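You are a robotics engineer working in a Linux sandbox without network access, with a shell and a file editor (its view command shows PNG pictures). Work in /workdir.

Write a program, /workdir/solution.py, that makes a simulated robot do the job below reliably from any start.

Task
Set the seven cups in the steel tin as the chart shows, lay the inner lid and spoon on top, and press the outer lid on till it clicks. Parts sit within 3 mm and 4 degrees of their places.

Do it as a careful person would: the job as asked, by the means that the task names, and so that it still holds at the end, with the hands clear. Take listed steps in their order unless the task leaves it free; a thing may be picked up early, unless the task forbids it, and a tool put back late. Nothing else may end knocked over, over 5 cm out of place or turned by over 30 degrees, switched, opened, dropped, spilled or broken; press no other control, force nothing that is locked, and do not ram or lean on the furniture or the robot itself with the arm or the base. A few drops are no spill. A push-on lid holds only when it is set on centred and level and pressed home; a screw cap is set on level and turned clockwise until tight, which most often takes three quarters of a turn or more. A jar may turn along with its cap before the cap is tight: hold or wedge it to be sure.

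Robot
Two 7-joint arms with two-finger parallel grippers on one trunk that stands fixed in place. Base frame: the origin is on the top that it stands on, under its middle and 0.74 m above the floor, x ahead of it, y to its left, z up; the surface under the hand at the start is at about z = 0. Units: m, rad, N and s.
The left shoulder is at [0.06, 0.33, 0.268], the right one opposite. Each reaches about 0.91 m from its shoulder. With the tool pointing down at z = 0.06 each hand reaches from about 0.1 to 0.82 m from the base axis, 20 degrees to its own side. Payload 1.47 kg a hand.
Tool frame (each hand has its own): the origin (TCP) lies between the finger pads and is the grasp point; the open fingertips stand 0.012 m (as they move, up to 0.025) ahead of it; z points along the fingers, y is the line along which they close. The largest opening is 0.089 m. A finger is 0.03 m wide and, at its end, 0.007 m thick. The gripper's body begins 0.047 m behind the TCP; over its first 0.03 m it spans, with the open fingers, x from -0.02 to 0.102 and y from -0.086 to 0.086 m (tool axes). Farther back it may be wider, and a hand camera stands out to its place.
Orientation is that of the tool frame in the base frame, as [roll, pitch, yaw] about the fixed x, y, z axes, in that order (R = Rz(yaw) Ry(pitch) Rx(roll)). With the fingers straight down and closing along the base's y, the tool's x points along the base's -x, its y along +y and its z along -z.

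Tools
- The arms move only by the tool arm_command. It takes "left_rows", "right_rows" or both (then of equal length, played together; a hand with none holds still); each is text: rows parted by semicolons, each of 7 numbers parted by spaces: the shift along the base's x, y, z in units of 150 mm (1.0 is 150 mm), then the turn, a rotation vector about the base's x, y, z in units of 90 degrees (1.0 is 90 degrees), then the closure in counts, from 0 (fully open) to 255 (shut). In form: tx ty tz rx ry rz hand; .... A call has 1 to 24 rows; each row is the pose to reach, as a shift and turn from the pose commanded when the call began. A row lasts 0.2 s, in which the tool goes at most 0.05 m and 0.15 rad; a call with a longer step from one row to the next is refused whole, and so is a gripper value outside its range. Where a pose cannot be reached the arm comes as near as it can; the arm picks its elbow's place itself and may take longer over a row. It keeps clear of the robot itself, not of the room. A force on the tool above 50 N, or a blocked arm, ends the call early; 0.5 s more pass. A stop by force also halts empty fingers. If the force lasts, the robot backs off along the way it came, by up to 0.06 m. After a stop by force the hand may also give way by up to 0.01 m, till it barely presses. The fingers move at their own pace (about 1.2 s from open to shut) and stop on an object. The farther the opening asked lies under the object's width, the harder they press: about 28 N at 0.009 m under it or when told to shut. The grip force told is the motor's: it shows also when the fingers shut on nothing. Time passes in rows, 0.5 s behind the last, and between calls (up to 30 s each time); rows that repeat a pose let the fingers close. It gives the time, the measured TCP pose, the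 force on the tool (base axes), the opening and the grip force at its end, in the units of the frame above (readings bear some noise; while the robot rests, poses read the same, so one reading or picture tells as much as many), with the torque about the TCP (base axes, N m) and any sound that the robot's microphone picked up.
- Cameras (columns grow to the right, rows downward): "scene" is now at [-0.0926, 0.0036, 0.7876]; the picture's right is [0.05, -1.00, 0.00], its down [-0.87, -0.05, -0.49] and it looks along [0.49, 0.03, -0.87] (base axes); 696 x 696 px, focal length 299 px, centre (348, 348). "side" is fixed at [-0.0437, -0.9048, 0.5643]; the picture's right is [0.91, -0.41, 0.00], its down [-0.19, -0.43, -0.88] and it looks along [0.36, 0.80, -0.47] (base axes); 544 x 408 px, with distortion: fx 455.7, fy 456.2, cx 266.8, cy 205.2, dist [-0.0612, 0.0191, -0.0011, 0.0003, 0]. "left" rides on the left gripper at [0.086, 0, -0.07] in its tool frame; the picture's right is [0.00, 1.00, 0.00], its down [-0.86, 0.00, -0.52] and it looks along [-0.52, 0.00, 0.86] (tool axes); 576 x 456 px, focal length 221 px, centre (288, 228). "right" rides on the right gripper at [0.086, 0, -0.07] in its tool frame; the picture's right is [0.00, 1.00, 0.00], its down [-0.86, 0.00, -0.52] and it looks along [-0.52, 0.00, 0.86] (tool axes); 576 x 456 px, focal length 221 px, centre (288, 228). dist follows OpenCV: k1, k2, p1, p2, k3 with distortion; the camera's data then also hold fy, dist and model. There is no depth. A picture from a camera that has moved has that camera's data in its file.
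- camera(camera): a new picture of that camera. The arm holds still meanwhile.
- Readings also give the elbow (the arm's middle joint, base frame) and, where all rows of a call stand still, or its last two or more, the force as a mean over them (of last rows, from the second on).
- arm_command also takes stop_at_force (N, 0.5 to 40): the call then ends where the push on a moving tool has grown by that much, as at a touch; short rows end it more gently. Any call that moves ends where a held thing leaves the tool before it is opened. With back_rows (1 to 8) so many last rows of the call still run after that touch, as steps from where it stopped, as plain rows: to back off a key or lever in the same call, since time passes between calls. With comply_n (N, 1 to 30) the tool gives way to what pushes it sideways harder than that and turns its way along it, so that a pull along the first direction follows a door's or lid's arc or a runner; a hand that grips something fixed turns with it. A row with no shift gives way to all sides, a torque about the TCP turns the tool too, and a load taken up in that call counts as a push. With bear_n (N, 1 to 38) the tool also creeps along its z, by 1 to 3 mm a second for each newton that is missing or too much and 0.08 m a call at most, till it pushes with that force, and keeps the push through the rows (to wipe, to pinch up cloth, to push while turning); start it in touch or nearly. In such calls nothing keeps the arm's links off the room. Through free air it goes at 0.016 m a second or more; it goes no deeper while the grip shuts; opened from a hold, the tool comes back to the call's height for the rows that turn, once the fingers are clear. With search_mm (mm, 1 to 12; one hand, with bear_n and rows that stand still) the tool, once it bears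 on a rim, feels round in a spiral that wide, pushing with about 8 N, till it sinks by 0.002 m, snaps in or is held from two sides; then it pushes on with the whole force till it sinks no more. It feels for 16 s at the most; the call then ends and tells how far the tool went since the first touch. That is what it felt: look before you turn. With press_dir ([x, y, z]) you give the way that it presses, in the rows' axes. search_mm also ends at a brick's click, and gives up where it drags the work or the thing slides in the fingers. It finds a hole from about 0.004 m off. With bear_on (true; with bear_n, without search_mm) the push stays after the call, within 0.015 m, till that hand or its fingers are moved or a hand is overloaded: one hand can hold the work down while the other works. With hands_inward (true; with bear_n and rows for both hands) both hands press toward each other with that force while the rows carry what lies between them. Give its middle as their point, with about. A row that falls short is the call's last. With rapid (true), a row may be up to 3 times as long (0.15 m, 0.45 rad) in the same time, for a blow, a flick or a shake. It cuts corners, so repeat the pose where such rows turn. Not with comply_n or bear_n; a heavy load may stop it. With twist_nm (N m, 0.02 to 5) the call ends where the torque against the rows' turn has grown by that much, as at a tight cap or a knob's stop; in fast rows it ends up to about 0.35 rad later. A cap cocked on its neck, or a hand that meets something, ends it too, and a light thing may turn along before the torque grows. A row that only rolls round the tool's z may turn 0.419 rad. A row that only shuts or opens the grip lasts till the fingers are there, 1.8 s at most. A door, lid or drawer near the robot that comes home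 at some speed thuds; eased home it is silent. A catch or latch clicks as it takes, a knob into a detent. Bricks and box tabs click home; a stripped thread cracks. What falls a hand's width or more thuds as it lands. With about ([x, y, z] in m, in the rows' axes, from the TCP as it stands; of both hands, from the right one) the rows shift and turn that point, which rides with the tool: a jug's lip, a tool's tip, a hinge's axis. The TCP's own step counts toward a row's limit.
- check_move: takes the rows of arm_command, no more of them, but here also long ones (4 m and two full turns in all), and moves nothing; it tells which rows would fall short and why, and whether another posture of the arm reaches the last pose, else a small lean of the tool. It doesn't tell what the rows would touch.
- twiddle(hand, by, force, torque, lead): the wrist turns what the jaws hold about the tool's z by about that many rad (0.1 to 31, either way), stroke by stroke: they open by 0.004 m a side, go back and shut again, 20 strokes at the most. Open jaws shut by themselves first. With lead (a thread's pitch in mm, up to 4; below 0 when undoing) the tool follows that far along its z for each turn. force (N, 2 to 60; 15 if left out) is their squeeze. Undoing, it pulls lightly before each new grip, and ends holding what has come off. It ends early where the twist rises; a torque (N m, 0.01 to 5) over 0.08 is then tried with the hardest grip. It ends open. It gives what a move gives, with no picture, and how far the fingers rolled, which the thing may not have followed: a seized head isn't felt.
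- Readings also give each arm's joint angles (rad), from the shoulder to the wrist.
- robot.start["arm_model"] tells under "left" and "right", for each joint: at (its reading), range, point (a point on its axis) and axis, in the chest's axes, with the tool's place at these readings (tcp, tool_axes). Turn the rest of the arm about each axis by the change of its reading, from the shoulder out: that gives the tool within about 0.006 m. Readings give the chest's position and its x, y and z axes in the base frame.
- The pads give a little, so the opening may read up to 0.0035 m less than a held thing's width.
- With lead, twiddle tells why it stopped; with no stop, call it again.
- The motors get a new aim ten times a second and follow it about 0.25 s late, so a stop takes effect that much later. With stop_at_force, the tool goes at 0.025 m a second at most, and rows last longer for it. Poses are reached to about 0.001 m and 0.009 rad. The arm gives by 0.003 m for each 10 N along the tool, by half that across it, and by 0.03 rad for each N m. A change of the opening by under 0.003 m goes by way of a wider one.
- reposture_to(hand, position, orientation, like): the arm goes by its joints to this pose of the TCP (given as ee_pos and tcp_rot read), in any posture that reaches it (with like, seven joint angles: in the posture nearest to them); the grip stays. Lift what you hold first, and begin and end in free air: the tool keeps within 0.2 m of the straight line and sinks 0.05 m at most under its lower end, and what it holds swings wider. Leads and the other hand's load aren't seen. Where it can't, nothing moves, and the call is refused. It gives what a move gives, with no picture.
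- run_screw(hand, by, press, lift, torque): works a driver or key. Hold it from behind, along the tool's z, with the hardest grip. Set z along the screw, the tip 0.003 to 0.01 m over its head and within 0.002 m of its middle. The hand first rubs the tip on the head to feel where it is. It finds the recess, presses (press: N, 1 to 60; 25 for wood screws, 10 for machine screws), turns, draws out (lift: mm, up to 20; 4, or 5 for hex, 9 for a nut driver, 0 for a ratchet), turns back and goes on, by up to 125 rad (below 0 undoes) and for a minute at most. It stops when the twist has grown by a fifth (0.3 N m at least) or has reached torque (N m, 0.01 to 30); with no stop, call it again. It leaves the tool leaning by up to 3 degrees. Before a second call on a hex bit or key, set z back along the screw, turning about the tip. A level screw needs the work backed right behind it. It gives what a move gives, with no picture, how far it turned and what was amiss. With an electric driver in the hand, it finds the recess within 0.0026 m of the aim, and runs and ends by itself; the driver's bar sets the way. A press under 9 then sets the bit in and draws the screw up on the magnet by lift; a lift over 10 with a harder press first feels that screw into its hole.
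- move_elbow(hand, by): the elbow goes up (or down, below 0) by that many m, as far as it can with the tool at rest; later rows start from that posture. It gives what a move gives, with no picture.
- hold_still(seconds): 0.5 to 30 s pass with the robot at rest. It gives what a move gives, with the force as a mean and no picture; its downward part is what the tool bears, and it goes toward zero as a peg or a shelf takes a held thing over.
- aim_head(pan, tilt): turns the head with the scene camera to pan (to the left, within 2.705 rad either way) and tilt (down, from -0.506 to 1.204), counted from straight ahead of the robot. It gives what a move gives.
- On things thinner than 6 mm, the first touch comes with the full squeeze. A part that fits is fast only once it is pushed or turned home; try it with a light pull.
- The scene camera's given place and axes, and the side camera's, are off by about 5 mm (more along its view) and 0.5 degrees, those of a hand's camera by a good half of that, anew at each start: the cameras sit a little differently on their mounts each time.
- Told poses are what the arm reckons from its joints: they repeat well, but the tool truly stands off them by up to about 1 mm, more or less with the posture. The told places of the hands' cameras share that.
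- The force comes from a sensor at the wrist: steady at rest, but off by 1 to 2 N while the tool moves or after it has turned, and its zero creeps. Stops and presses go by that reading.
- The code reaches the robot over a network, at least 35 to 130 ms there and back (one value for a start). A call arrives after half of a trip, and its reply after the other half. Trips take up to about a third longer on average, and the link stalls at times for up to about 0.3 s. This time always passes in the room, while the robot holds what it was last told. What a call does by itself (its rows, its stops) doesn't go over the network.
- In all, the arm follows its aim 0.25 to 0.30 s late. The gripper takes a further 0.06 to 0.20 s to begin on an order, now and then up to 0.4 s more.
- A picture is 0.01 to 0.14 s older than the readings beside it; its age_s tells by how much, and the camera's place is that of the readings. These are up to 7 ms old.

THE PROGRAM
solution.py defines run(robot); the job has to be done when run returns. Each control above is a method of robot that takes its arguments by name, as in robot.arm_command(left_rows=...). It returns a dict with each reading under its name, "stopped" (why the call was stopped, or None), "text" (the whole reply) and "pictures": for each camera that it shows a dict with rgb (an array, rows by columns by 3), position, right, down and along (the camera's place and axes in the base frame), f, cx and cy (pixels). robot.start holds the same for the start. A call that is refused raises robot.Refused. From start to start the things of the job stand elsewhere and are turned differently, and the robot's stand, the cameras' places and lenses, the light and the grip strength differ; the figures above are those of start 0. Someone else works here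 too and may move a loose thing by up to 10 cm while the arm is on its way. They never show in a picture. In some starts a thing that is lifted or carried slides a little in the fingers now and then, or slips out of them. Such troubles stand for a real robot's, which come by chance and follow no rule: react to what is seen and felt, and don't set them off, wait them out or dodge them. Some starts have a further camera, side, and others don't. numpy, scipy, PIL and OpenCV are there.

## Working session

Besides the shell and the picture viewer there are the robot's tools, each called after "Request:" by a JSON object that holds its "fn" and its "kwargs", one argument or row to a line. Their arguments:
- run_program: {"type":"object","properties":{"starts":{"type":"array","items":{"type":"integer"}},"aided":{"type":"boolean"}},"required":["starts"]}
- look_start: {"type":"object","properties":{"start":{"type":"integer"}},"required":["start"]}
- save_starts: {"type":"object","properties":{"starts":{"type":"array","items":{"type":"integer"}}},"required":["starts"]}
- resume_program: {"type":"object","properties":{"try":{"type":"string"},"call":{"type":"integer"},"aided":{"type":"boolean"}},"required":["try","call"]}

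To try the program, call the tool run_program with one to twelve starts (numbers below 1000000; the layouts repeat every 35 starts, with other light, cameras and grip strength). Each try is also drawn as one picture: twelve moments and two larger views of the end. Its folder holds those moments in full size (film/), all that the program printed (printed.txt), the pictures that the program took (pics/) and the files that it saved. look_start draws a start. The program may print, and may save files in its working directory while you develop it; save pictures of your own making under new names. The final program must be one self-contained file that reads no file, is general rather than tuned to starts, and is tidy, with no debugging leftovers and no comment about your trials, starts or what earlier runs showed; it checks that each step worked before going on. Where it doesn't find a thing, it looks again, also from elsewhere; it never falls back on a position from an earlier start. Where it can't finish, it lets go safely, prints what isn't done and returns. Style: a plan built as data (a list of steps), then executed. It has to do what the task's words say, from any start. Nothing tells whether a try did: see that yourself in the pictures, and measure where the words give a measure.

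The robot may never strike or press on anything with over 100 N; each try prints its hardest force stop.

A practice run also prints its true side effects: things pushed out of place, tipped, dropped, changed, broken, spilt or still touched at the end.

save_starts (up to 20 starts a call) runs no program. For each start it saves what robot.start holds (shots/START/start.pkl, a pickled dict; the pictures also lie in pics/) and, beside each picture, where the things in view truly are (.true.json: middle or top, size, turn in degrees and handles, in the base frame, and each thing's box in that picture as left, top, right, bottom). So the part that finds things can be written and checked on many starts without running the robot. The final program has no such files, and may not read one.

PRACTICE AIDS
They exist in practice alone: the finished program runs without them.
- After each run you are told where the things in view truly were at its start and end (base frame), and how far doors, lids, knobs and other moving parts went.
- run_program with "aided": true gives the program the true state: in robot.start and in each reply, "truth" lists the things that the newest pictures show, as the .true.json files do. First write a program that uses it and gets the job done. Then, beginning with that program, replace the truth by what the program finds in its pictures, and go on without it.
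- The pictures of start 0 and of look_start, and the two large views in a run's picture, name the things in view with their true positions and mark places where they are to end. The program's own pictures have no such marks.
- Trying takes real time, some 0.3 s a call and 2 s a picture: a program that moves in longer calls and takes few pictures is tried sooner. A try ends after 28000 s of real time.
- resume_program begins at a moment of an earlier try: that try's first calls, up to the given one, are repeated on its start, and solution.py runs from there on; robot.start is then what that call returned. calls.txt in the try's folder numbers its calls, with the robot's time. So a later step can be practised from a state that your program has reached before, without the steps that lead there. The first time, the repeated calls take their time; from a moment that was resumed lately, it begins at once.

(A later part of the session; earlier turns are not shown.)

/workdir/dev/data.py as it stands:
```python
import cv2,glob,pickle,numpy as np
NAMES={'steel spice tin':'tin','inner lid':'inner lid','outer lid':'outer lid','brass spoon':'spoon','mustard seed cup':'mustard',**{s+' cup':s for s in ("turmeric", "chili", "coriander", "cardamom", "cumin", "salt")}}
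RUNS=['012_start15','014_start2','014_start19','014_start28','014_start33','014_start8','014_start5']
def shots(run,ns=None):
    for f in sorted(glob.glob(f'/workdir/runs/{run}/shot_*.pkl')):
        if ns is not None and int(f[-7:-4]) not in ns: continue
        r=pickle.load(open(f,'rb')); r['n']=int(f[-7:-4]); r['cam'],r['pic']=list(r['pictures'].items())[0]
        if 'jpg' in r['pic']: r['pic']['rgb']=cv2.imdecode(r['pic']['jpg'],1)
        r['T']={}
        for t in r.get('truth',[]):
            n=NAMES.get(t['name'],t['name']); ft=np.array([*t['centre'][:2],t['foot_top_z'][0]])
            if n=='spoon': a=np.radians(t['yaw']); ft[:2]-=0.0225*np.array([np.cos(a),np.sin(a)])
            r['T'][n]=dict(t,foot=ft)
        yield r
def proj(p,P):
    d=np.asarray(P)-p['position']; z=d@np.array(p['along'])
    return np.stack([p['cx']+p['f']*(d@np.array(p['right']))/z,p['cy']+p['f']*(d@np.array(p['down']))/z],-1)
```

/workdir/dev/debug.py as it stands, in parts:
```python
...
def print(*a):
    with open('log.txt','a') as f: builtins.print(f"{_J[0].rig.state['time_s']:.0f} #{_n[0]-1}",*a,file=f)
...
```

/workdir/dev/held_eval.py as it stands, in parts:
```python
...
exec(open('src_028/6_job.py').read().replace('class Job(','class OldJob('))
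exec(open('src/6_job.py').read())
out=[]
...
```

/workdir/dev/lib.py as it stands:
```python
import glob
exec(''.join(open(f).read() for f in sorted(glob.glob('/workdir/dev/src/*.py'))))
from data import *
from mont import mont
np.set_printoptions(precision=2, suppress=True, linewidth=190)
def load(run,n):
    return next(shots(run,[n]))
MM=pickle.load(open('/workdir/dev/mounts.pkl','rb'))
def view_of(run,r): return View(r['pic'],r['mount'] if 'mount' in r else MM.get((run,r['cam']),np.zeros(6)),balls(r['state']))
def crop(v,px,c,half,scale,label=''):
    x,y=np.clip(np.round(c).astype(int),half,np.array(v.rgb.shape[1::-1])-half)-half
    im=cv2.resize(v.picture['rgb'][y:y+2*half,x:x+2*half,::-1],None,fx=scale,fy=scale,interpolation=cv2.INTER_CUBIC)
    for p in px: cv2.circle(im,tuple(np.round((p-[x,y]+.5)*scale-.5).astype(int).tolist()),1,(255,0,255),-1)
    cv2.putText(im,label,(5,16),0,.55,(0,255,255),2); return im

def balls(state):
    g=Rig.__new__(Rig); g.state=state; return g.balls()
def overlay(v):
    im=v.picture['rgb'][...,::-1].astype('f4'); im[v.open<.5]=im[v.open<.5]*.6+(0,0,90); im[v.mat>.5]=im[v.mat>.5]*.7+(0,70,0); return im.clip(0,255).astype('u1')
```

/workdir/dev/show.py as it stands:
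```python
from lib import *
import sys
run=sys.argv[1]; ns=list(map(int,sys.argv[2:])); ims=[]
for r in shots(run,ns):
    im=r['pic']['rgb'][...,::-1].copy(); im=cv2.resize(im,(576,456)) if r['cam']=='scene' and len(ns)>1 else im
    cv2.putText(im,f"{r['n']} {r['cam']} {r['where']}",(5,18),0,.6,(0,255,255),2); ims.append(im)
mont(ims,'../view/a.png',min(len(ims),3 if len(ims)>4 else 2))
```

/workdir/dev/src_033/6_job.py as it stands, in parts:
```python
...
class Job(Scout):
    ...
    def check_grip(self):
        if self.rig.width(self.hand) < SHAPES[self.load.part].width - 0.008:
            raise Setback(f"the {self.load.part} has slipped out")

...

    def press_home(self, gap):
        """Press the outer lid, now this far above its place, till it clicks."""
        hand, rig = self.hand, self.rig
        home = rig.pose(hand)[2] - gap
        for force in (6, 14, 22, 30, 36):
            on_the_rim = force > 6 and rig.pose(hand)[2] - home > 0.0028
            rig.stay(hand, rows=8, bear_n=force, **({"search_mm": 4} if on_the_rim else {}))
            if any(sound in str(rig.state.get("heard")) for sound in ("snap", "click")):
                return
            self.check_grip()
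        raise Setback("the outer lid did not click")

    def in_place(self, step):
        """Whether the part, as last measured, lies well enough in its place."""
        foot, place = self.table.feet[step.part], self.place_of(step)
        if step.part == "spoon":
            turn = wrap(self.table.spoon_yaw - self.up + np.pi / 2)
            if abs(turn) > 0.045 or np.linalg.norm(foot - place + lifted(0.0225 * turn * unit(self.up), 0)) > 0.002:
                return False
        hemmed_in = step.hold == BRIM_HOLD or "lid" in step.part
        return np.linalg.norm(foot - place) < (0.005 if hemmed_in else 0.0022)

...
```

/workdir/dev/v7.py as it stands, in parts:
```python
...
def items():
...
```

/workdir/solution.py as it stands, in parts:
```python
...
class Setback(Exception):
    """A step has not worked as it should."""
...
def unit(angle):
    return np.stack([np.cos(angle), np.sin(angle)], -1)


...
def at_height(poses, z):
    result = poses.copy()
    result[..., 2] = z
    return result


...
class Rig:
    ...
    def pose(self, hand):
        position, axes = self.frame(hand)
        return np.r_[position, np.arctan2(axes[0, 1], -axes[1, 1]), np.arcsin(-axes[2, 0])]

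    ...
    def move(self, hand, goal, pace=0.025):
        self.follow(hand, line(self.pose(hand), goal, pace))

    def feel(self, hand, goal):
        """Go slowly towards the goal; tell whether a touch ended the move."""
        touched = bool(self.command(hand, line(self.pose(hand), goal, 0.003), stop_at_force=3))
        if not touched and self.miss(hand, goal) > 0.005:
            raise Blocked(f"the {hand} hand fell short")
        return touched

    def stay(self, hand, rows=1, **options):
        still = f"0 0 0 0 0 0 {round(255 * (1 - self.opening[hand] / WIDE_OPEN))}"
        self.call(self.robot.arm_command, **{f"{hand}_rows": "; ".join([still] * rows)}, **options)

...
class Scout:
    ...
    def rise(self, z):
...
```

```bash
cd /workdir/dev; python3 - <<'EOF'
p='src/6_job.py'; s=open(p).read()
old=s[s.index("    def press_home(self, gap):"):s.index("    def in_place(self, step):")]
new='''    def clicks_under(self, *forces):
        """Bear down on the load with one force after the other; tell whether it clicked."""
        for force in forces:
            self.rig.stay(self.hand, rows=8, bear_n=force)
            if any(sound in str(self.rig.state.get("heard")) for sound in ("snap", "click")):
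                return True
            self.check_grip()
        return False

    def press_home(self, gap):
        """Press the outer lid, now this far above its place, till it clicks."""
        hand, rig = self.hand, self.rig
        home = rig.pose(hand)[2] - gap
        above = at_height(rig.pose(hand), home + 0.012)
        clicked = self.clicks_under(6, 14)
        for _ in range(5):
            if clicked or rig.pose(hand)[2] < home + 0.003:
                break
            # The lid rides on the rim. The torque tells on which side, and it is shifted that way.
            about_x, about_y, _ = rig.state[f"{hand}_wrist_torque"]
            above[:2] += 0.0015 * unit(np.arctan2(about_x, -about_y))
            self.rise(above[2])
            rig.move(hand, above)
            rig.feel(hand, at_height(above, home - 0.008))
            clicked = self.clicks_under(6, 14)
        if not (clicked or self.clicks_under(22, 30, 36)):
            raise Setback("the outer lid did not click")

'''
s=s.replace(old,new); open(p,'w').write(s)
EOF
cat src/*.py debug.py > ../solution.py; python3 -c "import ast;ast.parse(open('../solution.py').read())"; ./py plan_test.py | tail -5; cat brief.py
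```

```text
30 seen10 -  turm:r+0.45> turm:r chil:r+0.15> chil:r must:r cumi:r cori:r card:r+0.45> card:r salt:r inne:l+0.15 spoo:l oute:l 5.7s
31 seen8 C  turm:r chil:r cumi:r must:r+0.30> must:r salt:r+0.30> salt:r card:r+0.15> card:r cori:r+0.45> cori:r inne:r+0.30> inne:r spoo:l-0.60> spoo:l oute:l 5.3s
32 seen11 -  turm:r chil:r must:r cumi:r+0.30> cumi:r cori:r+0.30> cori:r card:r salt:r+0.15> salt:r inne:l spoo:r(10)> spoo:l oute:l 7.7s
33 seen10 C  turm:r chil:r cumi:r must:r+0.30> must:r salt:l card:r+0.45> card:r cori:r-0.15(10)> cori:r inne:l spoo:l(10) oute:r 5.5s
34 seen6 C  turm:r chil:r cumi:r must:r salt:r+0.45> salt:r card:r+0.45> card:r cori:l inne:l spoo:l-0.45> spoo:l oute:l 2.5s
import sys,re,glob,numpy as np
for d in sys.argv[1:]:
  for run in sorted(glob.glob(f'/workdir/runs/{d}*')):
    print('==',run.split('/')[-1]); res=[]; mins={}; prev=''
    try: L=open(run+'/log.txt').read().split('\n')
    except FileNotFoundError: continue
    for l in L:
        w=l.split()
        if len(w)<3: continue
        k=w[2]
        if k in('measure','held'):
            m=re.search(r'(measure|held) (.*?) share (\S+)',l); key=m[1][0]+':'+('cup' if m[2] not in('tin','spoon','inner lid','outer lid','salt') else m[2][:5])
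            e=re.search(r'err \(?(?:array\()?\[(.*?)\]',l); e=np.array(e[1].replace(',',' ').split(),float) if e else None
            if 'SLID' in l or (e is not None and np.linalg.norm(e[:2])>2.6): print(l[:150])
            elif m[3]!='None' and not (e is None and float(m[3])<.4): mins[key]=min(mins.get(key,9),float(m[3]))
        elif k=='result':
            m=re.search(r'result (.*?) (OK|OFF) \[(.*?)\] true (?:\[(.*?)\])?',l); t=np.linalg.norm(np.array((m[4] or m[3]).split(),float))
            res.append(f"{m[1][:4]}{t:.1f}"); 
            if m[2]=='OFF': print(l)
        elif k=='move': res.append(('>' if 'RELAY' in l else '')+(w[-5] if 'RELAY' not in l else w[-6])[0].upper())
        elif k=='press': res.append('p'+w[3]+('s' if 'search' in l else '')+('!' if 'snap' in l else '')+('(STOP)' if 'stopped' in l and 'search' not in l else ''))
        elif k=='touch': res.append('t'+w[4])
        elif k=='mount':
            if float(re.search(r'\] (\S+) ',l)[1])>.33: print(l)
        elif k=='survey': print(w[0],w[1],'survey',re.sub(r"[{}']",'',l[l.index('] ')+2 if '] ' in l else 0:])[:170])
        elif k=='MOVED' and res and any(r.startswith('>') for r in res[-2:]): pass
        elif k=="no":
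            if prev!=w[1]: print(l[:60])
            prev=w[1]
        else: print(l[:170])
    print('  ',' '.join(res)); print('  ',mins)
```

Request:
{"fn": "run_program", "kwargs": {
  "starts": [196,202,203,204,205,206,207,208,209,210,211,212],
  "aided": true
}}

```text
start 196: the program ran to its end; ended at 581 s after 452 calls; force stops 0; side effects: none; picture: runs/036_start196/film.png
truly, at the start (base frame, m): steel spice tin middle [0.214, -0.066, 0.032], turned 2.0 degrees; turmeric cup middle [0.435, -0.192, 0.018], turned 77.0 degrees; chili cup middle [0.286, -0.475, 0.018], turned -118.0 degrees; coriander cup middle [0.262, -0.223, 0.018], turned -70.0 degrees; mustard seed cup middle [0.35, -0.226, 0.018], turned -93.0 degrees; cardamom cup middle [0.298, -0.348, 0.018], turned -60.0 degrees; cumin cup middle [0.157, -0.243, 0.018], turned 131.0 degrees; salt cup middle [0.181, -0.367, 0.018], turned 125.0 degrees; inner lid middle [0.373, 0.411, 0.01], turned -174.0 degrees; brass spoon middle [0.413, -0.095, 0.007], turned -141.0 degrees; outer lid middle [0.222, 0.173, 0.018], turned -78.0 degrees; leaflet middle [0.603, 0.062, 0.133], turned -91.0 degrees; spice chart middle [0.56, -0.412, 0.133], turned -101.0 degrees
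truly, at the end (base frame, m): steel spice tin middle [0.214, -0.066, 0.032], turned 2.0 degrees; turmeric cup middle [0.214, -0.067, 0.022], turned 106.0 degrees; chili cup middle [0.274, -0.066, 0.022], turned -87.0 degrees; coriander cup middle [0.244, -0.118, 0.022], turned -12.0 degrees; mustard seed cup middle [0.184, -0.119, 0.022], turned -56.0 degrees; cardamom cup middle [0.154, -0.067, 0.022], turned -53.0 degrees; cumin cup middle [0.184, -0.015, 0.022], turned -131.0 degrees; salt cup middle [0.243, -0.015, 0.022], turned -152.0 degrees; inner lid middle [0.215, -0.065, 0.05], turned 104.0 degrees; brass spoon middle [0.166, -0.066, 0.05], turned -89.0 degrees; outer lid middle [0.214, -0.066, 0.071], turned -25.0 degrees

start 202: the program ran to its end; ended at 604 s after 473 calls; force stops 0; side effects: none; picture: runs/036_start202/film.png
truly, at the start (base frame, m): steel spice tin middle [0.243, 0.066, 0.032], turned 180.0 degrees; turmeric cup middle [0.423, -0.145, 0.018], turned -133.0 degrees; chili cup middle [0.34, -0.259, 0.018], turned -77.0 degrees; coriander cup middle [0.157, -0.119, 0.018], turned -29.0 degrees; mustard seed cup middle [0.442, -0.014, 0.018], turned -94.0 degrees; cardamom cup middle [0.217, -0.355, 0.018], turned 95.0 degrees; cumin cup middle [0.446, -0.28, 0.018], turned -58.0 degrees; salt cup middle [0.297, -0.148, 0.018], turned -20.0 degrees; inner lid middle [0.324, 0.535, 0.01], turned 119.0 degrees; brass spoon middle [0.438, 0.089, 0.007], turned 159.0 degrees; outer lid middle [0.342, 0.283, 0.018], turned -83.0 degrees; leaflet middle [0.609, 0.155, 0.133], turned -90.0 degrees; spice chart middle [0.61, -0.229, 0.133], turned -91.0 degrees; steelware carton middle [0.63, 0.545,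 0.08], turned -88.0 degrees
truly, at the end (base frame, m): steel spice tin middle [0.243, 0.066, 0.032], turned 180.0 degrees; turmeric cup middle [0.244, 0.066, 0.022], turned -43.0 degrees; chili cup middle [0.304, 0.066, 0.022], turned -9.0 degrees; coriander cup middle [0.273, 0.015, 0.022], turned -105.0 degrees; mustard seed cup middle [0.213, 0.014, 0.022], turned -72.0 degrees; cardamom cup middle [0.184, 0.066, 0.022], turned 118.0 degrees; cumin cup middle [0.213, 0.118, 0.022], turned -157.0 degrees; salt cup middle [0.273, 0.117, 0.022], turned 0.0 degrees; inner lid middle [0.245, 0.066, 0.05], turned 29.0 degrees; brass spoon middle [0.194, 0.068, 0.05], turned -93.0 degrees; outer lid middle [0.243, 0.066, 0.071], turned -129.0 degrees

start 203: the program ran to its end; ended at 807 s after 570 calls; force stops 0; side effects: none; picture: runs/036_start203/film.png
truly, at the start (base frame, m): steel spice tin middle [0.14, -0.153, 0.032], turned -89.0 degrees; turmeric cup middle [0.325, -0.217, 0.018], turned -157.0 degrees; chili cup middle [0.424, -0.55, 0.018], turned -52.0 degrees; coriander cup middle [0.426, -0.453, 0.018], turned 75.0 degrees; mustard seed cup middle [0.209, -0.304, 0.018], turned -115.0 degrees; cardamom cup middle [0.335, -0.316, 0.018], turned -157.0 degrees; cumin cup middle [0.249, -0.408, 0.018], turned 70.0 degrees; salt cup middle [0.229, -0.56, 0.018], turned -91.0 degrees; inner lid middle [0.296, 0.34, 0.01], turned -171.0 degrees; brass spoon middle [0.45, 0.168, 0.007], turned 88.0 degrees; outer lid middle [0.213, 0.086, 0.018], turned -64.0 degrees; leaflet middle [0.599, -0.026, 0.133], turned -86.0 degrees
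truly, at the end (base frame, m): steel spice tin middle [0.14, -0.154, 0.032], turned -89.0 degrees; turmeric cup middle [0.139, -0.154, 0.022], turned -69.0 degrees; chili cup middle [0.199, -0.155, 0.022], turned -3.0 degrees; coriander cup middle [0.17, -0.206, 0.022], turned 129.0 degrees; mustard seed cup middle [0.11, -0.205, 0.022], turned 104.0 degrees; cardamom cup middle [0.08, -0.154, 0.022], turned -65.0 degrees; cumin cup middle [0.111, -0.102, 0.022], turned 47.0 degrees; salt cup middle [0.17, -0.104, 0.022], turned 21.0 degrees; inner lid middle [0.139, -0.155, 0.05], turned 136.0 degrees; brass spoon middle [0.091, -0.155, 0.05], turned -93.0 degrees; outer lid middle [0.14, -0.154, 0.071], turned -56.0 degrees

start 204: the program ran to its end; ended at 702 s after 497 calls; force stops 0; side effects: none; picture: runs/036_start204/film.png
truly, at the start (base frame, m): steel spice tin middle [0.255, 0.071, 0.032], turned -99.0 degrees; turmeric cup middle [0.216, -0.336, 0.018], turned 76.0 degrees; chili cup middle [0.164, -0.124, 0.018], turned 105.0 degrees; coriander cup middle [0.309, -0.118, 0.018], turned 113.0 degrees; mustard seed cup middle [0.44, -0.076, 0.018], turned -43.0 degrees; cardamom cup middle [0.13, -0.22, 0.018], turned -4.0 degrees; cumin cup middle [0.421, -0.223, 0.018], turned 41.0 degrees; salt cup middle [0.291, -0.225, 0.018], turned 69.0 degrees; inner lid middle [0.401, 0.582, 0.01], turned 52.0 degrees; brass spoon middle [0.455, 0.177, 0.007], turned 80.0 degrees; outer lid middle [0.274, 0.326, 0.018], turned -79.0 degrees; steelware carton middle [0.63, 0.545, 0.08], turned -88.0 degrees; spice chart middle [0.609, -0.225, 0.133], turned -90.0 degrees; leaflet middle [0.613, 0.168, 0.133], turned -89.0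 degrees
truly, at the end (base frame, m): steel spice tin middle [0.256, 0.071, 0.032], turned -99.0 degrees; turmeric cup middle [0.256, 0.07, 0.022], turned -172.0 degrees; chili cup middle [0.316, 0.071, 0.022], turned 90.0 degrees; coriander cup middle [0.286, 0.019, 0.022], turned -164.0 degrees; mustard seed cup middle [0.226, 0.019, 0.022], turned -22.0 degrees; cardamom cup middle [0.195, 0.071, 0.022], turned -147.0 degrees; cumin cup middle [0.226, 0.124, 0.022], turned 40.0 degrees; salt cup middle [0.284, 0.121, 0.022], turned 106.0 degrees; inner lid middle [0.256, 0.071, 0.05], turned -38.0 degrees; brass spoon middle [0.208, 0.07, 0.05], turned -89.0 degrees; outer lid middle [0.256, 0.071, 0.071], turned -53.0 degrees

start 205: the program ran to its end; ended at 610 s after 479 calls; force stops 0; side effects: none; picture: runs/036_start205/film.png
truly, at the start (base frame, m): steel spice tin middle [0.305, -0.031, 0.032], turned -88.0 degrees; turmeric cup middle [0.147, -0.454, 0.018], turned 96.0 degrees; chili cup middle [0.257, -0.279, 0.018], turned -145.0 degrees; coriander cup middle [0.113, -0.081, 0.018], turned -49.0 degrees; mustard seed cup middle [0.431, -0.219, 0.018], turned 80.0 degrees; cardamom cup middle [0.084, -0.2, 0.018], turned -80.0 degrees; cumin cup middle [0.342, -0.397, 0.018], turned -33.0 degrees; salt cup middle [0.463, -0.383, 0.018], turned 84.0 degrees; inner lid middle [0.233, 0.421, 0.01], turned -74.0 degrees; brass spoon middle [0.413, 0.331, 0.007], turned 90.0 degrees; outer lid middle [0.307, 0.179, 0.018], turned -89.0 degrees; leaflet middle [0.609, 0.055, 0.133], turned -90.0 degrees; spice chart middle [0.612, -0.34, 0.133], turned -90.0 degrees
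truly, at the end (base frame, m): steel spice tin middle [0.306, -0.032, 0.032], turned -88.0 degrees; turmeric cup middle [0.305, -0.033, 0.022], turned -167.0 degrees; chili cup middle [0.365, -0.032, 0.022], turned -161.0 degrees; coriander cup middle [0.335, -0.085, 0.022], turned -27.0 degrees; mustard seed cup middle [0.276, -0.083, 0.022], turned 124.0 degrees; cardamom cup middle [0.247, -0.032, 0.022], turned -139.0 degrees; cumin cup middle [0.277, 0.02, 0.022], turned 102.0 degrees; salt cup middle [0.335, 0.018, 0.022], turned -171.0 degrees; inner lid middle [0.307, -0.033, 0.05], turned -156.0 degrees; brass spoon middle [0.258, -0.032, 0.05], turned -90.0 degrees; outer lid middle [0.306, -0.032, 0.071], turned -111.0 degrees

start 206: the program ran to its end; ended at 838 s after 628 calls; force stops 0; side effects: none; picture: runs/036_start206/film.png
truly, at the start (base frame, m): steel spice tin middle [0.241, -0.085, 0.032], turned -91.0 degrees; turmeric cup middle [0.372, -0.389, 0.018], turned 71.0 degrees; chili cup middle [0.373, -0.568, 0.018], turned -151.0 degrees; coriander cup middle [0.066, -0.182, 0.018], turned -159.0 degrees; mustard seed cup middle [0.233, -0.253, 0.018], turned 0.0 degrees; cardamom cup middle [0.268, -0.371, 0.018], turned -97.0 degrees; cumin cup middle [0.33, -0.239, 0.018], turned -118.0 degrees; salt cup middle [0.177, -0.464, 0.018], turned -12.0 degrees; inner lid middle [0.257, 0.37, 0.01], turned 95.0 degrees; brass spoon middle [0.411, 0.295, 0.007], turned -175.0 degrees; outer lid middle [0.259, 0.135, 0.018], turned -88.0 degrees; spice chart middle [0.56, -0.371, 0.133], turned -91.0 degrees; leaflet middle [0.536, 0.043, 0.133], turned -96.0 degrees
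truly, at the end (base frame, m): steel spice tin middle [0.241, -0.085, 0.032], turned -91.0 degrees; turmeric cup middle [0.242, -0.085, 0.022], turned 132.0 degrees; chili cup middle [0.302, -0.084, 0.022], turned -115.0 degrees; coriander cup middle [0.271, -0.136, 0.022], turned -100.0 degrees; mustard seed cup middle [0.211, -0.137, 0.022], turned 88.0 degrees; cardamom cup middle [0.181, -0.085, 0.022], turned -76.0 degrees; cumin cup middle [0.211, -0.034, 0.022], turned 9.0 degrees; salt cup middle [0.271, -0.034, 0.022], turned 130.0 degrees; inner lid middle [0.242, -0.085, 0.05], turned 179.0 degrees; brass spoon middle [0.193, -0.084, 0.05], turned -91.0 degrees; outer lid middle [0.241, -0.085, 0.071], turned -101.0 degrees

start 207: the program ran to its end; ended at 815 s after 630 calls; force stops 0; side effects: none; picture: runs/036_start207/film.png
truly, at the start (base frame, m): steel spice tin middle [0.3, 0.055, 0.032], turned -90.0 degrees; turmeric cup middle [0.443, -0.39, 0.018], turned 118.0 degrees; chili cup middle [0.37, -0.246, 0.018], turned 3.0 degrees; coriander cup middle [0.245, -0.361, 0.018], turned -68.0 degrees; mustard seed cup middle [0.139, 0.115, 0.018], turned 95.0 degrees; cardamom cup middle [0.348, -0.148, 0.018], turned 23.0 degrees; cumin cup middle [0.165, -0.205, 0.018], turned -129.0 degrees; salt cup middle [0.115, -0.006, 0.018], turned -108.0 degrees; inner lid middle [0.344, 0.536, 0.01], turned 23.0 degrees; brass spoon middle [0.444, 0.039, 0.007], turned -108.0 degrees; outer lid middle [0.307, 0.269, 0.018], turned -87.0 degrees; spice chart middle [0.609, -0.225, 0.133], turned -90.0 degrees; leaflet middle [0.602, 0.144, 0.133], turned -90.0 degrees; steelware carton middle [0.63, 0.545, 0.08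], turned -88.0 degrees
truly, at the end (base frame, m): steel spice tin middle [0.3, 0.055, 0.032], turned -90.0 degrees; turmeric cup middle [0.3, 0.055, 0.022], turned -165.0 degrees; chili cup middle [0.361, 0.055, 0.022], turned -34.0 degrees; coriander cup middle [0.33, 0.003, 0.022], turned -69.0 degrees; mustard seed cup middle [0.27, 0.003, 0.022], turned 161.0 degrees; cardamom cup middle [0.241, 0.055, 0.022], turned 82.0 degrees; cumin cup middle [0.271, 0.107, 0.022], turned -99.0 degrees; salt cup middle [0.33, 0.107, 0.022], turned 168.0 degrees; inner lid middle [0.301, 0.054, 0.05], turned -63.0 degrees; brass spoon middle [0.251, 0.055, 0.05], turned -90.0 degrees; outer lid middle [0.3, 0.055, 0.071], turned -125.0 degrees

start 208: the program ran to its end; ended at 688 s after 488 calls; force stops 0; side effects: none; picture: runs/036_start208/film.png
truly, at the start (base frame, m): steel spice tin middle [0.25, 0.005, 0.032], turned -90.0 degrees; turmeric cup middle [0.288, -0.36, 0.018], turned -77.0 degrees; chili cup middle [0.386, -0.481, 0.018], turned -144.0 degrees; coriander cup middle [0.099, 0.058, 0.018], turned -120.0 degrees; mustard seed cup middle [0.059, -0.148, 0.018], turned 63.0 degrees; cardamom cup middle [0.199, -0.327, 0.018], turned -106.0 degrees; cumin cup middle [0.363, -0.175, 0.018], turned 144.0 degrees; salt cup middle [0.249, -0.204, 0.018], turned -106.0 degrees; inner lid middle [0.27, 0.496, 0.01], turned 60.0 degrees; brass spoon middle [0.395, -0.08, 0.007], turned -20.0 degrees; outer lid middle [0.252, 0.239, 0.018], turned -80.0 degrees; leaflet middle [0.55, 0.096, 0.133], turned -91.0 degrees; spice chart middle [0.557, -0.277, 0.133], turned -93.0 degrees; steelware carton middle [0.58, 0.495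, 0.08], turned -88.0 degrees
truly, at the end (base frame, m): steel spice tin middle [0.25, 0.005, 0.032], turned -90.0 degrees; turmeric cup middle [0.25, 0.005, 0.022], turned -9.0 degrees; chili cup middle [0.311, 0.005, 0.022], turned -121.0 degrees; coriander cup middle [0.28, -0.046, 0.022], turned -175.0 degrees; mustard seed cup middle [0.221, -0.046, 0.022], turned 48.0 degrees; cardamom cup middle [0.19, 0.005, 0.022], turned -105.0 degrees; cumin cup middle [0.221, 0.057, 0.022], turned -126.0 degrees; salt cup middle [0.28, 0.057, 0.022], turned 141.0 degrees; inner lid middle [0.25, 0.005, 0.05], turned -37.0 degrees; brass spoon middle [0.202, 0.005, 0.05], turned -90.0 degrees; outer lid middle [0.25, 0.005, 0.071], turned -42.0 degrees; orange panel middle [0.23, -0.929, 0.064], turned -90.0 degrees

start 209: the program ran to its end; ended at 644 s after 479 calls; force stops 0; side effects: none; picture: runs/036_start209/film.png
truly, at the start (base frame, m): steel spice tin middle [0.276, -0.133, 0.032], turned 174.0 degrees; turmeric cup middle [0.291, -0.47, 0.018], turned -149.0 degrees; chili cup middle [0.412, -0.452, 0.018], turned -53.0 degrees; coriander cup middle [0.283, -0.318, 0.018], turned 54.0 degrees; mustard seed cup middle [0.192, -0.614, 0.018], turned -16.0 degrees; cardamom cup middle [0.085, -0.48, 0.018], turned -11.0 degrees; cumin cup middle [0.444, -0.215, 0.018], turned 67.0 degrees; salt cup middle [0.188, -0.398, 0.018], turned 13.0 degrees; inner lid middle [0.337, 0.338, 0.01], turned 129.0 degrees; brass spoon middle [0.419, -0.096, 0.007], turned 90.0 degrees; outer lid middle [0.241, 0.095, 0.018], turned -94.0 degrees; leaflet middle [0.611, -0.026, 0.133], turned -90.0 degrees
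truly, at the end (base frame, m): steel spice tin middle [0.276, -0.133, 0.032], turned 174.0 degrees; turmeric cup middle [0.276, -0.133, 0.022], turned -73.0 degrees; chili cup middle [0.336, -0.134, 0.022], turned -23.0 degrees; coriander cup middle [0.307, -0.185, 0.022], turned 32.0 degrees; mustard seed cup middle [0.247, -0.185, 0.022], turned 112.0 degrees; cardamom cup middle [0.217, -0.134, 0.022], turned 64.0 degrees; cumin cup middle [0.247, -0.082, 0.022], turned 148.0 degrees; salt cup middle [0.306, -0.081, 0.022], turned 69.0 degrees; inner lid middle [0.277, -0.134, 0.05], turned 62.0 degrees; brass spoon middle [0.229, -0.134, 0.05], turned -89.0 degrees; outer lid middle [0.276, -0.133, 0.071], turned -109.0 degrees

start 210: the program ran to its end; ended at 681 s after 514 calls; force stops 0; side effects: none; picture: runs/036_start210/film.png
truly, at the start (base frame, m): steel spice tin middle [0.206, -0.064, 0.032], turned -94.0 degrees; turmeric cup middle [0.383, -0.373, 0.018], turned 72.0 degrees; chili cup middle [0.27, -0.463, 0.018], turned 83.0 degrees; coriander cup middle [0.387, -0.115, 0.018], turned -74.0 degrees; mustard seed cup middle [0.395, -0.282, 0.018], turned -111.0 degrees; cardamom cup middle [0.252, -0.282, 0.018], turned -81.0 degrees; cumin cup middle [0.391, -0.485, 0.018], turned 17.0 degrees; salt cup middle [0.126, -0.221, 0.018], turned -51.0 degrees; inner lid middle [0.405, 0.454, 0.01], turned -62.0 degrees; brass spoon middle [0.403, 0.152, 0.007], turned -80.0 degrees; outer lid middle [0.233, 0.213, 0.018], turned -88.0 degrees; leaflet middle [0.609, 0.055, 0.133], turned -90.0 degrees; spice chart middle [0.596, -0.324, 0.133], turned -85.0 degrees
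truly, at the end (base frame, m): steel spice tin middle [0.206, -0.063, 0.032], turned -94.0 degrees; turmeric cup middle [0.204, -0.062, 0.022], turned 102.0 degrees; chili cup middle [0.266, -0.06, 0.022], turned 116.0 degrees; coriander cup middle [0.24, -0.112, 0.022], turned 21.0 degrees; mustard seed cup middle [0.173, -0.114, 0.022], turned -56.0 degrees; cardamom cup middle [0.146, -0.063, 0.022], turned -89.0 degrees; cumin cup middle [0.177, -0.011, 0.022], turned 161.0 degrees; salt cup middle [0.235, -0.013, 0.022], turned -118.0 degrees; inner lid middle [0.206, -0.064, 0.05], turned -147.0 degrees; brass spoon middle [0.158, -0.063, 0.05], turned -90.0 degrees; outer lid middle [0.206, -0.063, 0.071], turned -43.0 degrees

start 211: the program ran to its end; ended at 706 s after 520 calls; force stops 0; side effects: none; picture: runs/036_start211/film.png
truly, at the start (base frame, m): steel spice tin middle [0.384, -0.067, 0.032], turned 91.0 degrees; turmeric cup middle [0.266, -0.258, 0.018], turned -106.0 degrees; chili cup middle [0.173, -0.196, 0.018], turned 78.0 degrees; coriander cup middle [0.232, -0.435, 0.018], turned 72.0 degrees; mustard seed cup middle [0.374, -0.248, 0.018], turned -12.0 degrees; cardamom cup middle [0.145, -0.056, 0.018], turned 111.0 degrees; cumin cup middle [0.335, -0.425, 0.018], turned -163.0 degrees; salt cup middle [0.081, -0.193, 0.018], turned 153.0 degrees; inner lid middle [0.346, 0.439, 0.01], turned -173.0 degrees; brass spoon middle [0.444, 0.135, 0.007], turned 164.0 degrees; outer lid middle [0.249, 0.181, 0.018], turned -116.0 degrees; spice chart middle [0.603, -0.351, 0.133], turned -87.0 degrees; leaflet middle [0.612, 0.063, 0.133], turned -88.0 degrees
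truly, at the end (base frame, m): steel spice tin middle [0.385, -0.066, 0.032], turned 91.0 degrees; turmeric cup middle [0.385, -0.065, 0.022], turned -135.0 degrees; chili cup middle [0.446, -0.065, 0.022], turned 172.0 degrees; coriander cup middle [0.415, -0.117, 0.022], turned -139.0 degrees; mustard seed cup middle [0.355, -0.118, 0.022], turned 17.0 degrees; cardamom cup middle [0.326, -0.066, 0.022], turned 21.0 degrees; cumin cup middle [0.356, -0.014, 0.022], turned -13.0 degrees; salt cup middle [0.415, -0.015, 0.022], turned 78.0 degrees; inner lid middle [0.386, -0.067, 0.05], turned 111.0 degrees; brass spoon middle [0.337, -0.067, 0.05], turned -89.0 degrees; outer lid middle [0.385, -0.066, 0.071], turned -151.0 degrees

start 212: the program ran to its end; ended at 660 s after 493 calls; force stops 0; side effects: none; picture: runs/036_start212/film.png
truly, at the start (base frame, m): steel spice tin middle [0.277, -0.16, 0.032], turned -98.0 degrees; turmeric cup middle [0.351, -0.446, 0.018], turned -159.0 degrees; chili cup middle [0.252, -0.335, 0.018], turned -157.0 degrees; coriander cup middle [0.051, -0.437, 0.018], turned -122.0 degrees; mustard seed cup middle [0.226, -0.6, 0.018], turned -107.0 degrees; cardamom cup middle [0.426, -0.335, 0.018], turned -38.0 degrees; cumin cup middle [0.426, -0.201, 0.018], turned 178.0 degrees; salt cup middle [0.426, -0.568, 0.018], turned 164.0 degrees; inner lid middle [0.34, 0.335, 0.01], turned -87.0 degrees; brass spoon middle [0.464, -0.101, 0.007], turned -125.0 degrees; outer lid middle [0.33, 0.083, 0.018], turned -97.0 degrees; leaflet middle [0.614, -0.061, 0.133], turned -90.0 degrees
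truly, at the end (base frame, m): steel spice tin middle [0.278, -0.161, 0.032], turned -98.0 degrees; turmeric cup middle [0.278, -0.161, 0.022], turned -99.0 degrees; chili cup middle [0.338, -0.161, 0.022], turned -103.0 degrees; coriander cup middle [0.308, -0.212, 0.022], turned -102.0 degrees; mustard seed cup middle [0.248, -0.212, 0.022], turned 21.0 degrees; cardamom cup middle [0.218, -0.161, 0.022], turned -81.0 degrees; cumin cup middle [0.249, -0.109, 0.022], turned -62.0 degrees; salt cup middle [0.308, -0.11, 0.022], turned -108.0 degrees; inner lid middle [0.279, -0.162, 0.05], turned -154.0 degrees; brass spoon middle [0.23, -0.161, 0.05], turned -90.0 degrees; outer lid middle [0.278, -0.161, 0.071], turned -119.0 degrees
```

```bash
cd /workdir/dev; cat > judge.py <<'EOF'
import sys,re,glob,numpy as np,os
# reads the 'truly at the end' lines that are pasted or stored with a run
for d in sys.argv[1:]:
  for run in sorted(glob.glob(f'/workdir/runs/{d}*')):
    print(run, os.listdir(run)[:0], [f for f in os.listdir(run) if not f.startswith('shot')])
    break
EOF
python3 judge.py 036; python3 brief.py 036 | grep -v "^   {\|real\| survey " | cut -c1-220
```

```text
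/workdir/runs/036_start196 [] ['log.txt', 'film', 'calls.txt', 'solution.py', 'printed.txt', 'pics', 'film.png']
== 036_start196
   R t-0.2 turm1.0 R t-0.0 chil0.5 >R t7.2 R t-0.0 cumi0.6 R t0.2 must1.5 >R t7.0 R t8.4 salt0.9 R t8.1 card1.1 R t8.2 cori0.6 L t0.1 inne1.4 L t-0.2 spoo0.6 R t1.7 p6 p14 p22!
== 036_start202
112 #17 MOVED turmeric [ 423. -145.    0.] [465. -97.   0.] 0
112 #17 turmeric: the turmeric does not show where it should
192 #29   held chili share 1.52 change [-0.7 -0.  -0. ]  err (array([-2.7, -0.2, -1.2]), 0)
415 #64 coriander: the right hand fell short
541 #84   held spoon share 0.74 change [ 1.   0.3 -2.3] SLID err (array([-0.2,  0.4,  2.1]), 1)
   R L t-1.1 turm1.0 L t-1.2 chil1.1 R t0.0 cumi1.4 R t-0.1 must0.5 R t8.8 salt0.6 >R t7.5 R t8.9 card0.5 R L t8.9 cori0.9 L t-0.4 inne1.0 L t1.0 spoo2.3 L t1.2 p6 p14 p22!
== 036_start203
206 #26 chili: stopped in row 5 (right hand): the held thing left the tool; the commanded pose is now the measured one
657 #76   held coriander share 1.21 change [0.5 0.  2.9] SLID err (array([0.2, 0.4, 0.4]), 1)
   L t0.5 turm1.4 R R t-0.1 chil1.1 >R t7.1 R t-0.1 cumi0.9 >R t7.4 L t-0.2 must0.5 R t8.2 salt1.5 >R t7.0 L t8.8 card0.5 >R t6.9 L t5.4 cori0.6 L t-0.1 inne2.2 L t-0.4 spoo1.6 L t1.8 p6 p14 p22!
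== 036_start204
171 #23   held turmeric share 1.32 change [0.7 0.1 0. ]  err (array([0.5, 3. , 0.3]), 1)
181 #24   measure turmeric share 0.85 err [ 0.7  3.  -0. ]
193 #26 chili: the right hand fell short
308 #42 MOVED mustard [440. -76.   0.] [443. -14.   0.] 0
308 #42 mustard: the mustard does not show where it should
336 #45   measure mustard share 0.99 err [0.3 2.7 0. ]
340 #46   measure mustard share 0.97 err [-0.4  2.6  0. ]
393 #55   held salt share 1.2 change [ 0.3 -0.1  0. ]  err (array([-0.9,  2.7,  1.4]), 0)
400 #57   held salt share 1.16 change [ 0.7 -0.   0. ]  err (array([-0.7,  2.7,  1.6]), 0)
520 #74   measure coriander share 0.68 err [-0.9  2.9 -0. ]
   >R t3.1 R t0.4 turm2.2 R L t-0.1 chil1.5 L t-0.0 cumi0.4 L R t-0.4 must0.7 R t10.4 salt2.7 >R t6.5 R t9.9 card0.5 R t8.4 cori1.9 L t0.1 inne1.0 L t-0.4 spoo1.9 R t1.4 p6 p14 p22!
== 036_start205
   >R t7.0 R t0.5 turm1.4 >R t6.6 R t0.5 chil1.7 R t0.7 cumi0.6 R t-0.1 must1.1 R t8.2 salt0.4 >R t7.3 R t7.7 card0.5 R t8.5 cori0.6 L t-0.3 inne1.4 L t-0.3 spoo0.9 L t2.1 p6 p14 p22!
== 036_start206
564 #77 MOVED inner lid [ 276. -450.    0.] [ 301. -505.    0.] 0
564 #77 inner lid: the inner lid does not show where it should
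680 #92       no left [  41.4 -124.7   10.7   -7.4    0. ]
680 #92 spoon: no clear way for the left hand
740 #98 spoon: the spoon has slipped out
   R t-0.3 turm0.0 R t-0.0 chil0.5 R t0.1 cumi0.6 >R t7.1 R t-0.1 must0.5 >R t7.6 R t8.3 salt0.9 >R t6.6 R t8.0 card0.5 >R t7.0 R t7.6 cori0.6 >R t4.2 R R t0.1 inne1.0 >L t6.1 L t7.0 R R t0.2 spoo1.0 R t2.3 p6 p14 p22!
== 036_start207
131 #19   held turmeric share 1.48 change [ 0.1  0.3 -5.4] SLID err (array([-0.8, -0.1, -0.9]), 1)
146 #21 result turmeric OFF [2.4 2.7] true [2. 2.]
305 #46   held mustard share 0.74 change [-10.5   2.9  -0.6] SLID err (array([ -3. ,  -9.7, -10.7]), 0)
307 #47   held mustard share 0.73 change [-0.4 -0.1  0. ]  err (array([ -3.6, -10. , -11.1]), 0)
312 #48   held mustard share 0.68 change [-0.1 -0.1  0. ]  err (array([ -3. , -10.4, -10.8]), 0)
318 #49   held mustard share 0.66 change [ 0.4  0.2 -0. ]  err (array([ -2.8,  -9.8, -11.5]), 0)
324 #50   held mustard share 0.72 change [-0.6 -0.2  0. ]  err (array([ -3.8, -10.3, -11.5]), 0)
328 #50 mustard: the mustard did not go down into its place
563 #80 coriander: stopped in row 5 (right hand): the held thing left the tool; the commanded pose is now the measured one
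604 #85 coriander: stopped in row 5 (left hand): the held thing left the tool; the commanded pose is now the measured one
683 #100 inner lid: the inner lid does not show where it should
   R t-1.0 turm2.8 R t0.2 turm0.0 R t0.2 chil1.1 >R t6.9 R t-0.1 cumi0.5 R t24.5 t24.5 t24.6 t-4.6 L t-0.1 must1.3 >L t6.2 L t7.7 salt0.6 L t7.9 card1.1 >R t6.4 R L L t8.4 cori0.6 L t-3.0 inne1.0 L t1.1 spoo0.0 L t1.4 p6
== 036_start208
   R t-0.4 turm1.0 R t-0.2 chil0.5 R t0.0 cumi0.9 >R t6.5 R t-0.3 must0.5 L t8.5 salt0.6 >R t7.1 R t9.2 card0.5 >L t7.3 L t8.1 cori0.6 L t0.2 inne0.0 L t-0.3 spoo1.0 R t2.0 p6 p14 p22!
== 036_start209
337 #49   held salt share 1.07 change [-2.6  0.8  0.9] SLID err (array([ 0.2, -1.3, -0.3]), 1)
   R t0.1 turm1.0 R t-0.2 chil0.7 R t0.0 cumi0.4 R t0.0 must0.9 >R t7.3 R t8.3 salt0.7 >R t6.9 R t8.7 card0.7 L t7.7 cori0.9 L t0.2 inne1.0 >L t6.3 L t-0.2 spoo1.0 L t1.9 p6 p14 p22!
== 036_start210
135 #18 turmeric: stopped in row 12 (right hand): the held thing left the tool; the commanded pose is now the measured one
144 #21 result turmeric OFF [15.8 -9.7] true [ 16. -11.]
177 #24   held turmeric share 1.28 change [-1.  -0.3 -0. ]  err (array([-2.3,  1.9, -0. ]), 0)
232 #31   held chili share 1.28 change [-0.  -0.1 10. ] SLID err (array([-1.4,  0.3,  0.4]), 1)
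290 #41   measure cumin share 0.61 err [-2.6 -0.1 -0. ]
311 #44 mustard: stopped in row 5 (right hand): the held thing left the tool; the commanded pose is now the measured one
511 #75 coriander: stopped in row 13 (right hand): the held thing left the tool; the commanded pose is now the measured one
569 #84   held inner lid share 1.0 change [ 0.7  0.2 -2.7] SLID err (array([-0.7,  1.6,  0.6]), 0)
   R turm19.4 L t0.0 turm1.0 R t0.3 chil0.9 R t-0.3 cumi1.1 R R t-0.0 must0.7 >R t6.7 R t8.2 salt0.8 >R t6.8 R t8.2 card1.3 R cori5.3 L t0.8 inne0.0 L t-0.0 spoo1.6 R t1.6 p6 p14 p22!
== 036_start211
262 #32 MOVED cumin [ 335. -425.    0.] [ 320. -496.    0.] 0
262 #32 cumin: the cumin does not show where it should
580 #82 spoon: the spoon needs another grip where it stands
   L t-0.5 turm1.0 >R t7.1 R t-0.2 chil1.9 R R t0.0 cumi0.7 R t0.1 must0.6 >R t7.0 R t8.6 salt1.0 R t8.4 card0.5 >R t7.5 R t8.7 cori0.6 L t0.1 inne1.0 L R t-0.3 spoo1.3 R t1.5 p6 p14 p22!
== 036_start212
362 #53 MOVED cardamom [ 426. -335.    0.] [ 455. -276.    0.] 0
362 #53 cardamom: the cardamom does not show where it should
628 #92   held outer lid share 0.63 change [ 1.7  1.2 -0.6] SLID err (array([ 0. , -2.4,  1.8]), 0)
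   R t0.1 turm1.0 >R t7.2 R t-0.0 chil1.1 R t-0.2 cumi0.9 R t-0.0 must0.9 R t8.8 salt1.5 R R t8.5 card0.5 >R t7.8 R t8.2 cori0.5 L t-0.3 inne1.4 >L t7.2 L t0.4 spoo2.2 L t2.6 p6 p14 p22!
```

```bash
cd /workdir/dev; sed -n '/#7[0-9] /p' ../runs/036_start210/log.txt | cut -c1-190; grep -n "" ../runs/036_start210/calls.txt | awk '$2>495 && $2<520' | tr '\n' ';'; ./py show.py 036_start210 74 75 76 78
```

```text
474 #70   held cardamom share 1.58 change [-0.   0.3  0. ]  err (array([-0.8,  0.5,  0.3]), 1)
474 #70   measure tin share 0.85 err [-1.1  0.2  0. ]
479 #71   held cardamom share 1.35 change [-0.1  0.   0. ]  err (array([-1.4, -0.2, -0.2]), 0)
479 #71   measure tin share 0.74 err [-1.2  0.3  0. ]
483 #71   touch at 8.2 stopped in row 14 (right hand): the force on the t
488 #72   measure tin share 1.01 err [-0.9 -0.   0. ]
488 #72   measure cardamom share 0.7 err [-0.2 -0.3 -0. ]
488 #72 result cardamom OK [0.2 0.9] true [-0.5  1.2]
488 #72 move coriander right cost 2.4 lean 0.0 
493 #73   measure coriander share 0.98 err [-1.3  0.7  0. ]
498 #74   measure coriander share 0.98 err [-1.5  0.7  0. ]
504 #75   held coriander share 1.25 change [ 0.1  0.1 -0. ]  err (array([-0.4, -0.2,  0. ]), 0)
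511 #75 coriander: stopped in row 13 (right hand): the held thing left the tool; the commanded pose is now the measured one
520 #78   measure tin share 1.0 err [-1.1  0.1  0. ]
520 #78   measure coriander share 0.76 err [-1.4 -0.  -0. ]
520 #78 result coriander OK [3.8 3.3] true [4.1 3.4]
532 #78 move inner lid left cost 1.5 lean 0.0 
542 #79   measure tin share 1.03 err [-0.6  1.2  0. ]
374:374 496.0 s arm_command;375:375 497.2 s arm_command;376:376 498.3 s hold_still;377:377 498.4 s camera;378:378 500.9 s arm_command;379:379 502.8 s arm_command;380:380 503.9 s hold_still;381:381 504.0 s camera;382:382 505.3 s arm_command;383:383 506.9 s arm_command;384:384 506.9 s check_move;385:385 510.9 s arm_command;386:386 511.9 s arm_command;387:387 512.7 s arm_command;388:388 513.8 s hold_still;389:389 513.9 s camera;390:390 515.7 s hold_still;391:391 515.7 s camera;392:392 516.6 s check_move;393:393 519.0 s arm_command;
```

View /workdir/view/a.png

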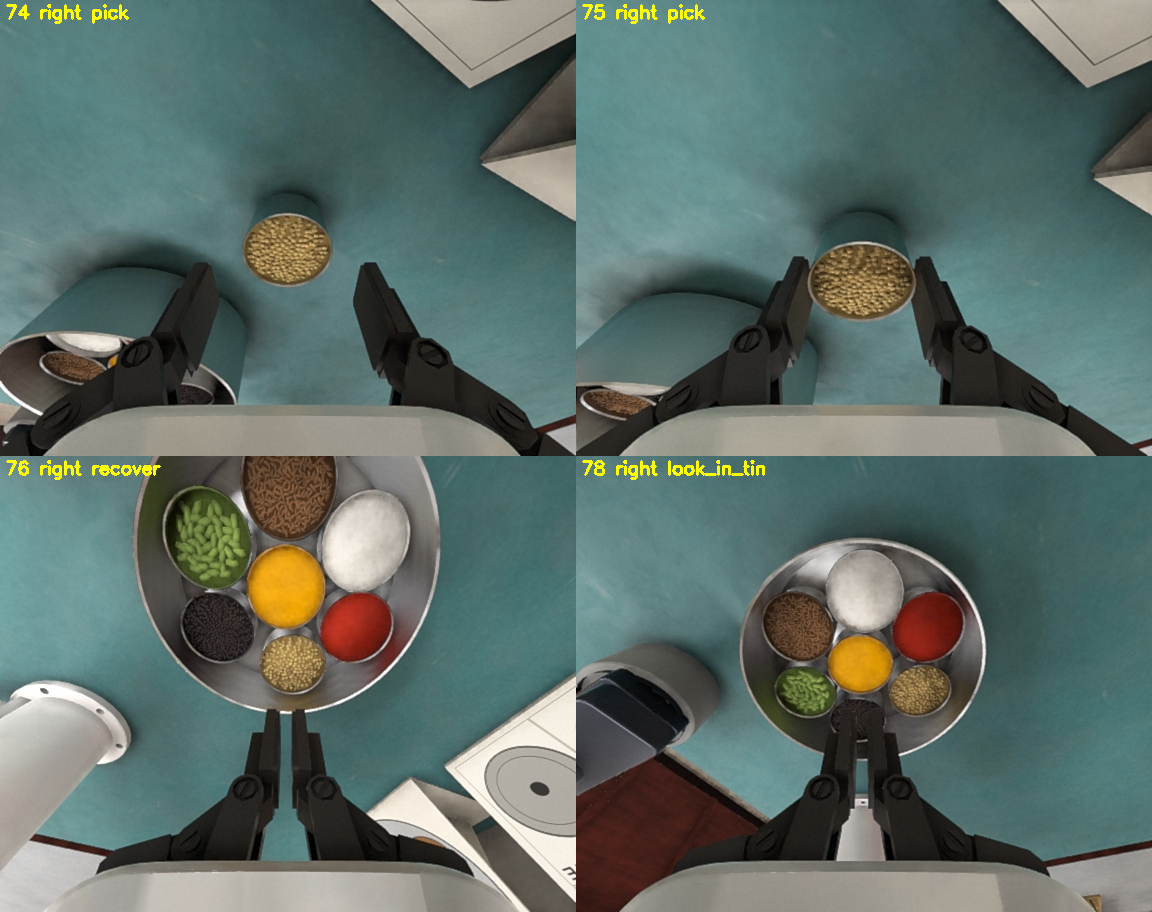

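```bash
cd /workdir/dev; cat > fin_eval.py <<'EOF'
import glob,pickle,os,sys,numpy as np
from data import NAMES
unit=lambda a:np.array([np.cos(a),np.sin(a)])
ring=['chili','salt','cumin','cardamom','mustard','coriander']
pats=sys.argv[1:] or ['026','027','028','030','033','036']
A=[]
for d in pats:
  for run in sorted(glob.glob(f'/workdir/runs/{d}_*')):
    fs=sorted(glob.glob(run+'/shot_*.pkl'))[-30:]; last={}; up=None
    for f in fs:
        r=pickle.load(open(f,'rb')); T={NAMES.get(t['name']):t for t in r.get('truth',[])}; up=r['up']
        if 'tin' not in T: continue
        for n,t in T.items():
            if n and n!='tin': last[n]=(np.array(t['centre'][:2])-T['tin']['centre'][:2],t['yaw'],t['foot_top_z'][0])
    if 'outer lid' not in last or last['outer lid'][2]<.04: continue
    up=np.radians(round(np.degrees(up)/45)*45)
    want={'turmeric':np.zeros(2),'inner lid':np.zeros(2),'outer lid':np.zeros(2),'spoon':-.0485*unit(up),**{n:.0595*unit(up+k*np.pi/3) for k,n in enumerate(ring)}}
    e={n:np.linalg.norm(last[n][0]-w)*1000 for n,w in want.items()}
    y=(last['spoon'][1]-np.degrees(up)+90+180)%360-180
    A.append([*e.values(),abs(y)])
    if max(e.values())>2.3 or abs(y)>2: print(os.path.basename(run),{n:round(float(x),1) for n,x in e.items() if x>2.3},'spoon yaw',y)
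A=np.array(A); print(len(A),list(e)); print(np.round(np.sqrt((A**2).mean(0)),2))
EOF
./py fin_eval.py
```

```text
027_start163 {'chili': 2.5, 'salt': 2.6} spoon yaw 1.0
027_start167 {'spoon': 2.5} spoon yaw -2.0
028_start170 {'spoon': 2.7} spoon yaw 0.0
028_start171 {'cumin': 2.5} spoon yaw 0.0
028_start172 {'mustard': 2.6} spoon yaw 0.0
033_start190 {'chili': 2.5} spoon yaw 1.0
033_start200 {'chili': 4.3, 'salt': 3.0, 'coriander': 2.7} spoon yaw 3.0
036_start202 {} spoon yaw -3.0
036_start203 {} spoon yaw -3.0
036_start204 {'salt': 2.3} spoon yaw 1.0
036_start210 {'chili': 3.0, 'mustard': 3.3, 'coriander': 4.9} spoon yaw 0.0
66 ['turmeric', 'inner lid', 'outer lid', 'spoon', 'chili', 'salt', 'cumin', 'cardamom', 'mustard', 'coriander']
[0.89 1.21 0.   1.1  1.36 1.21 1.23 0.94 1.07 1.16 0.9 ]
```

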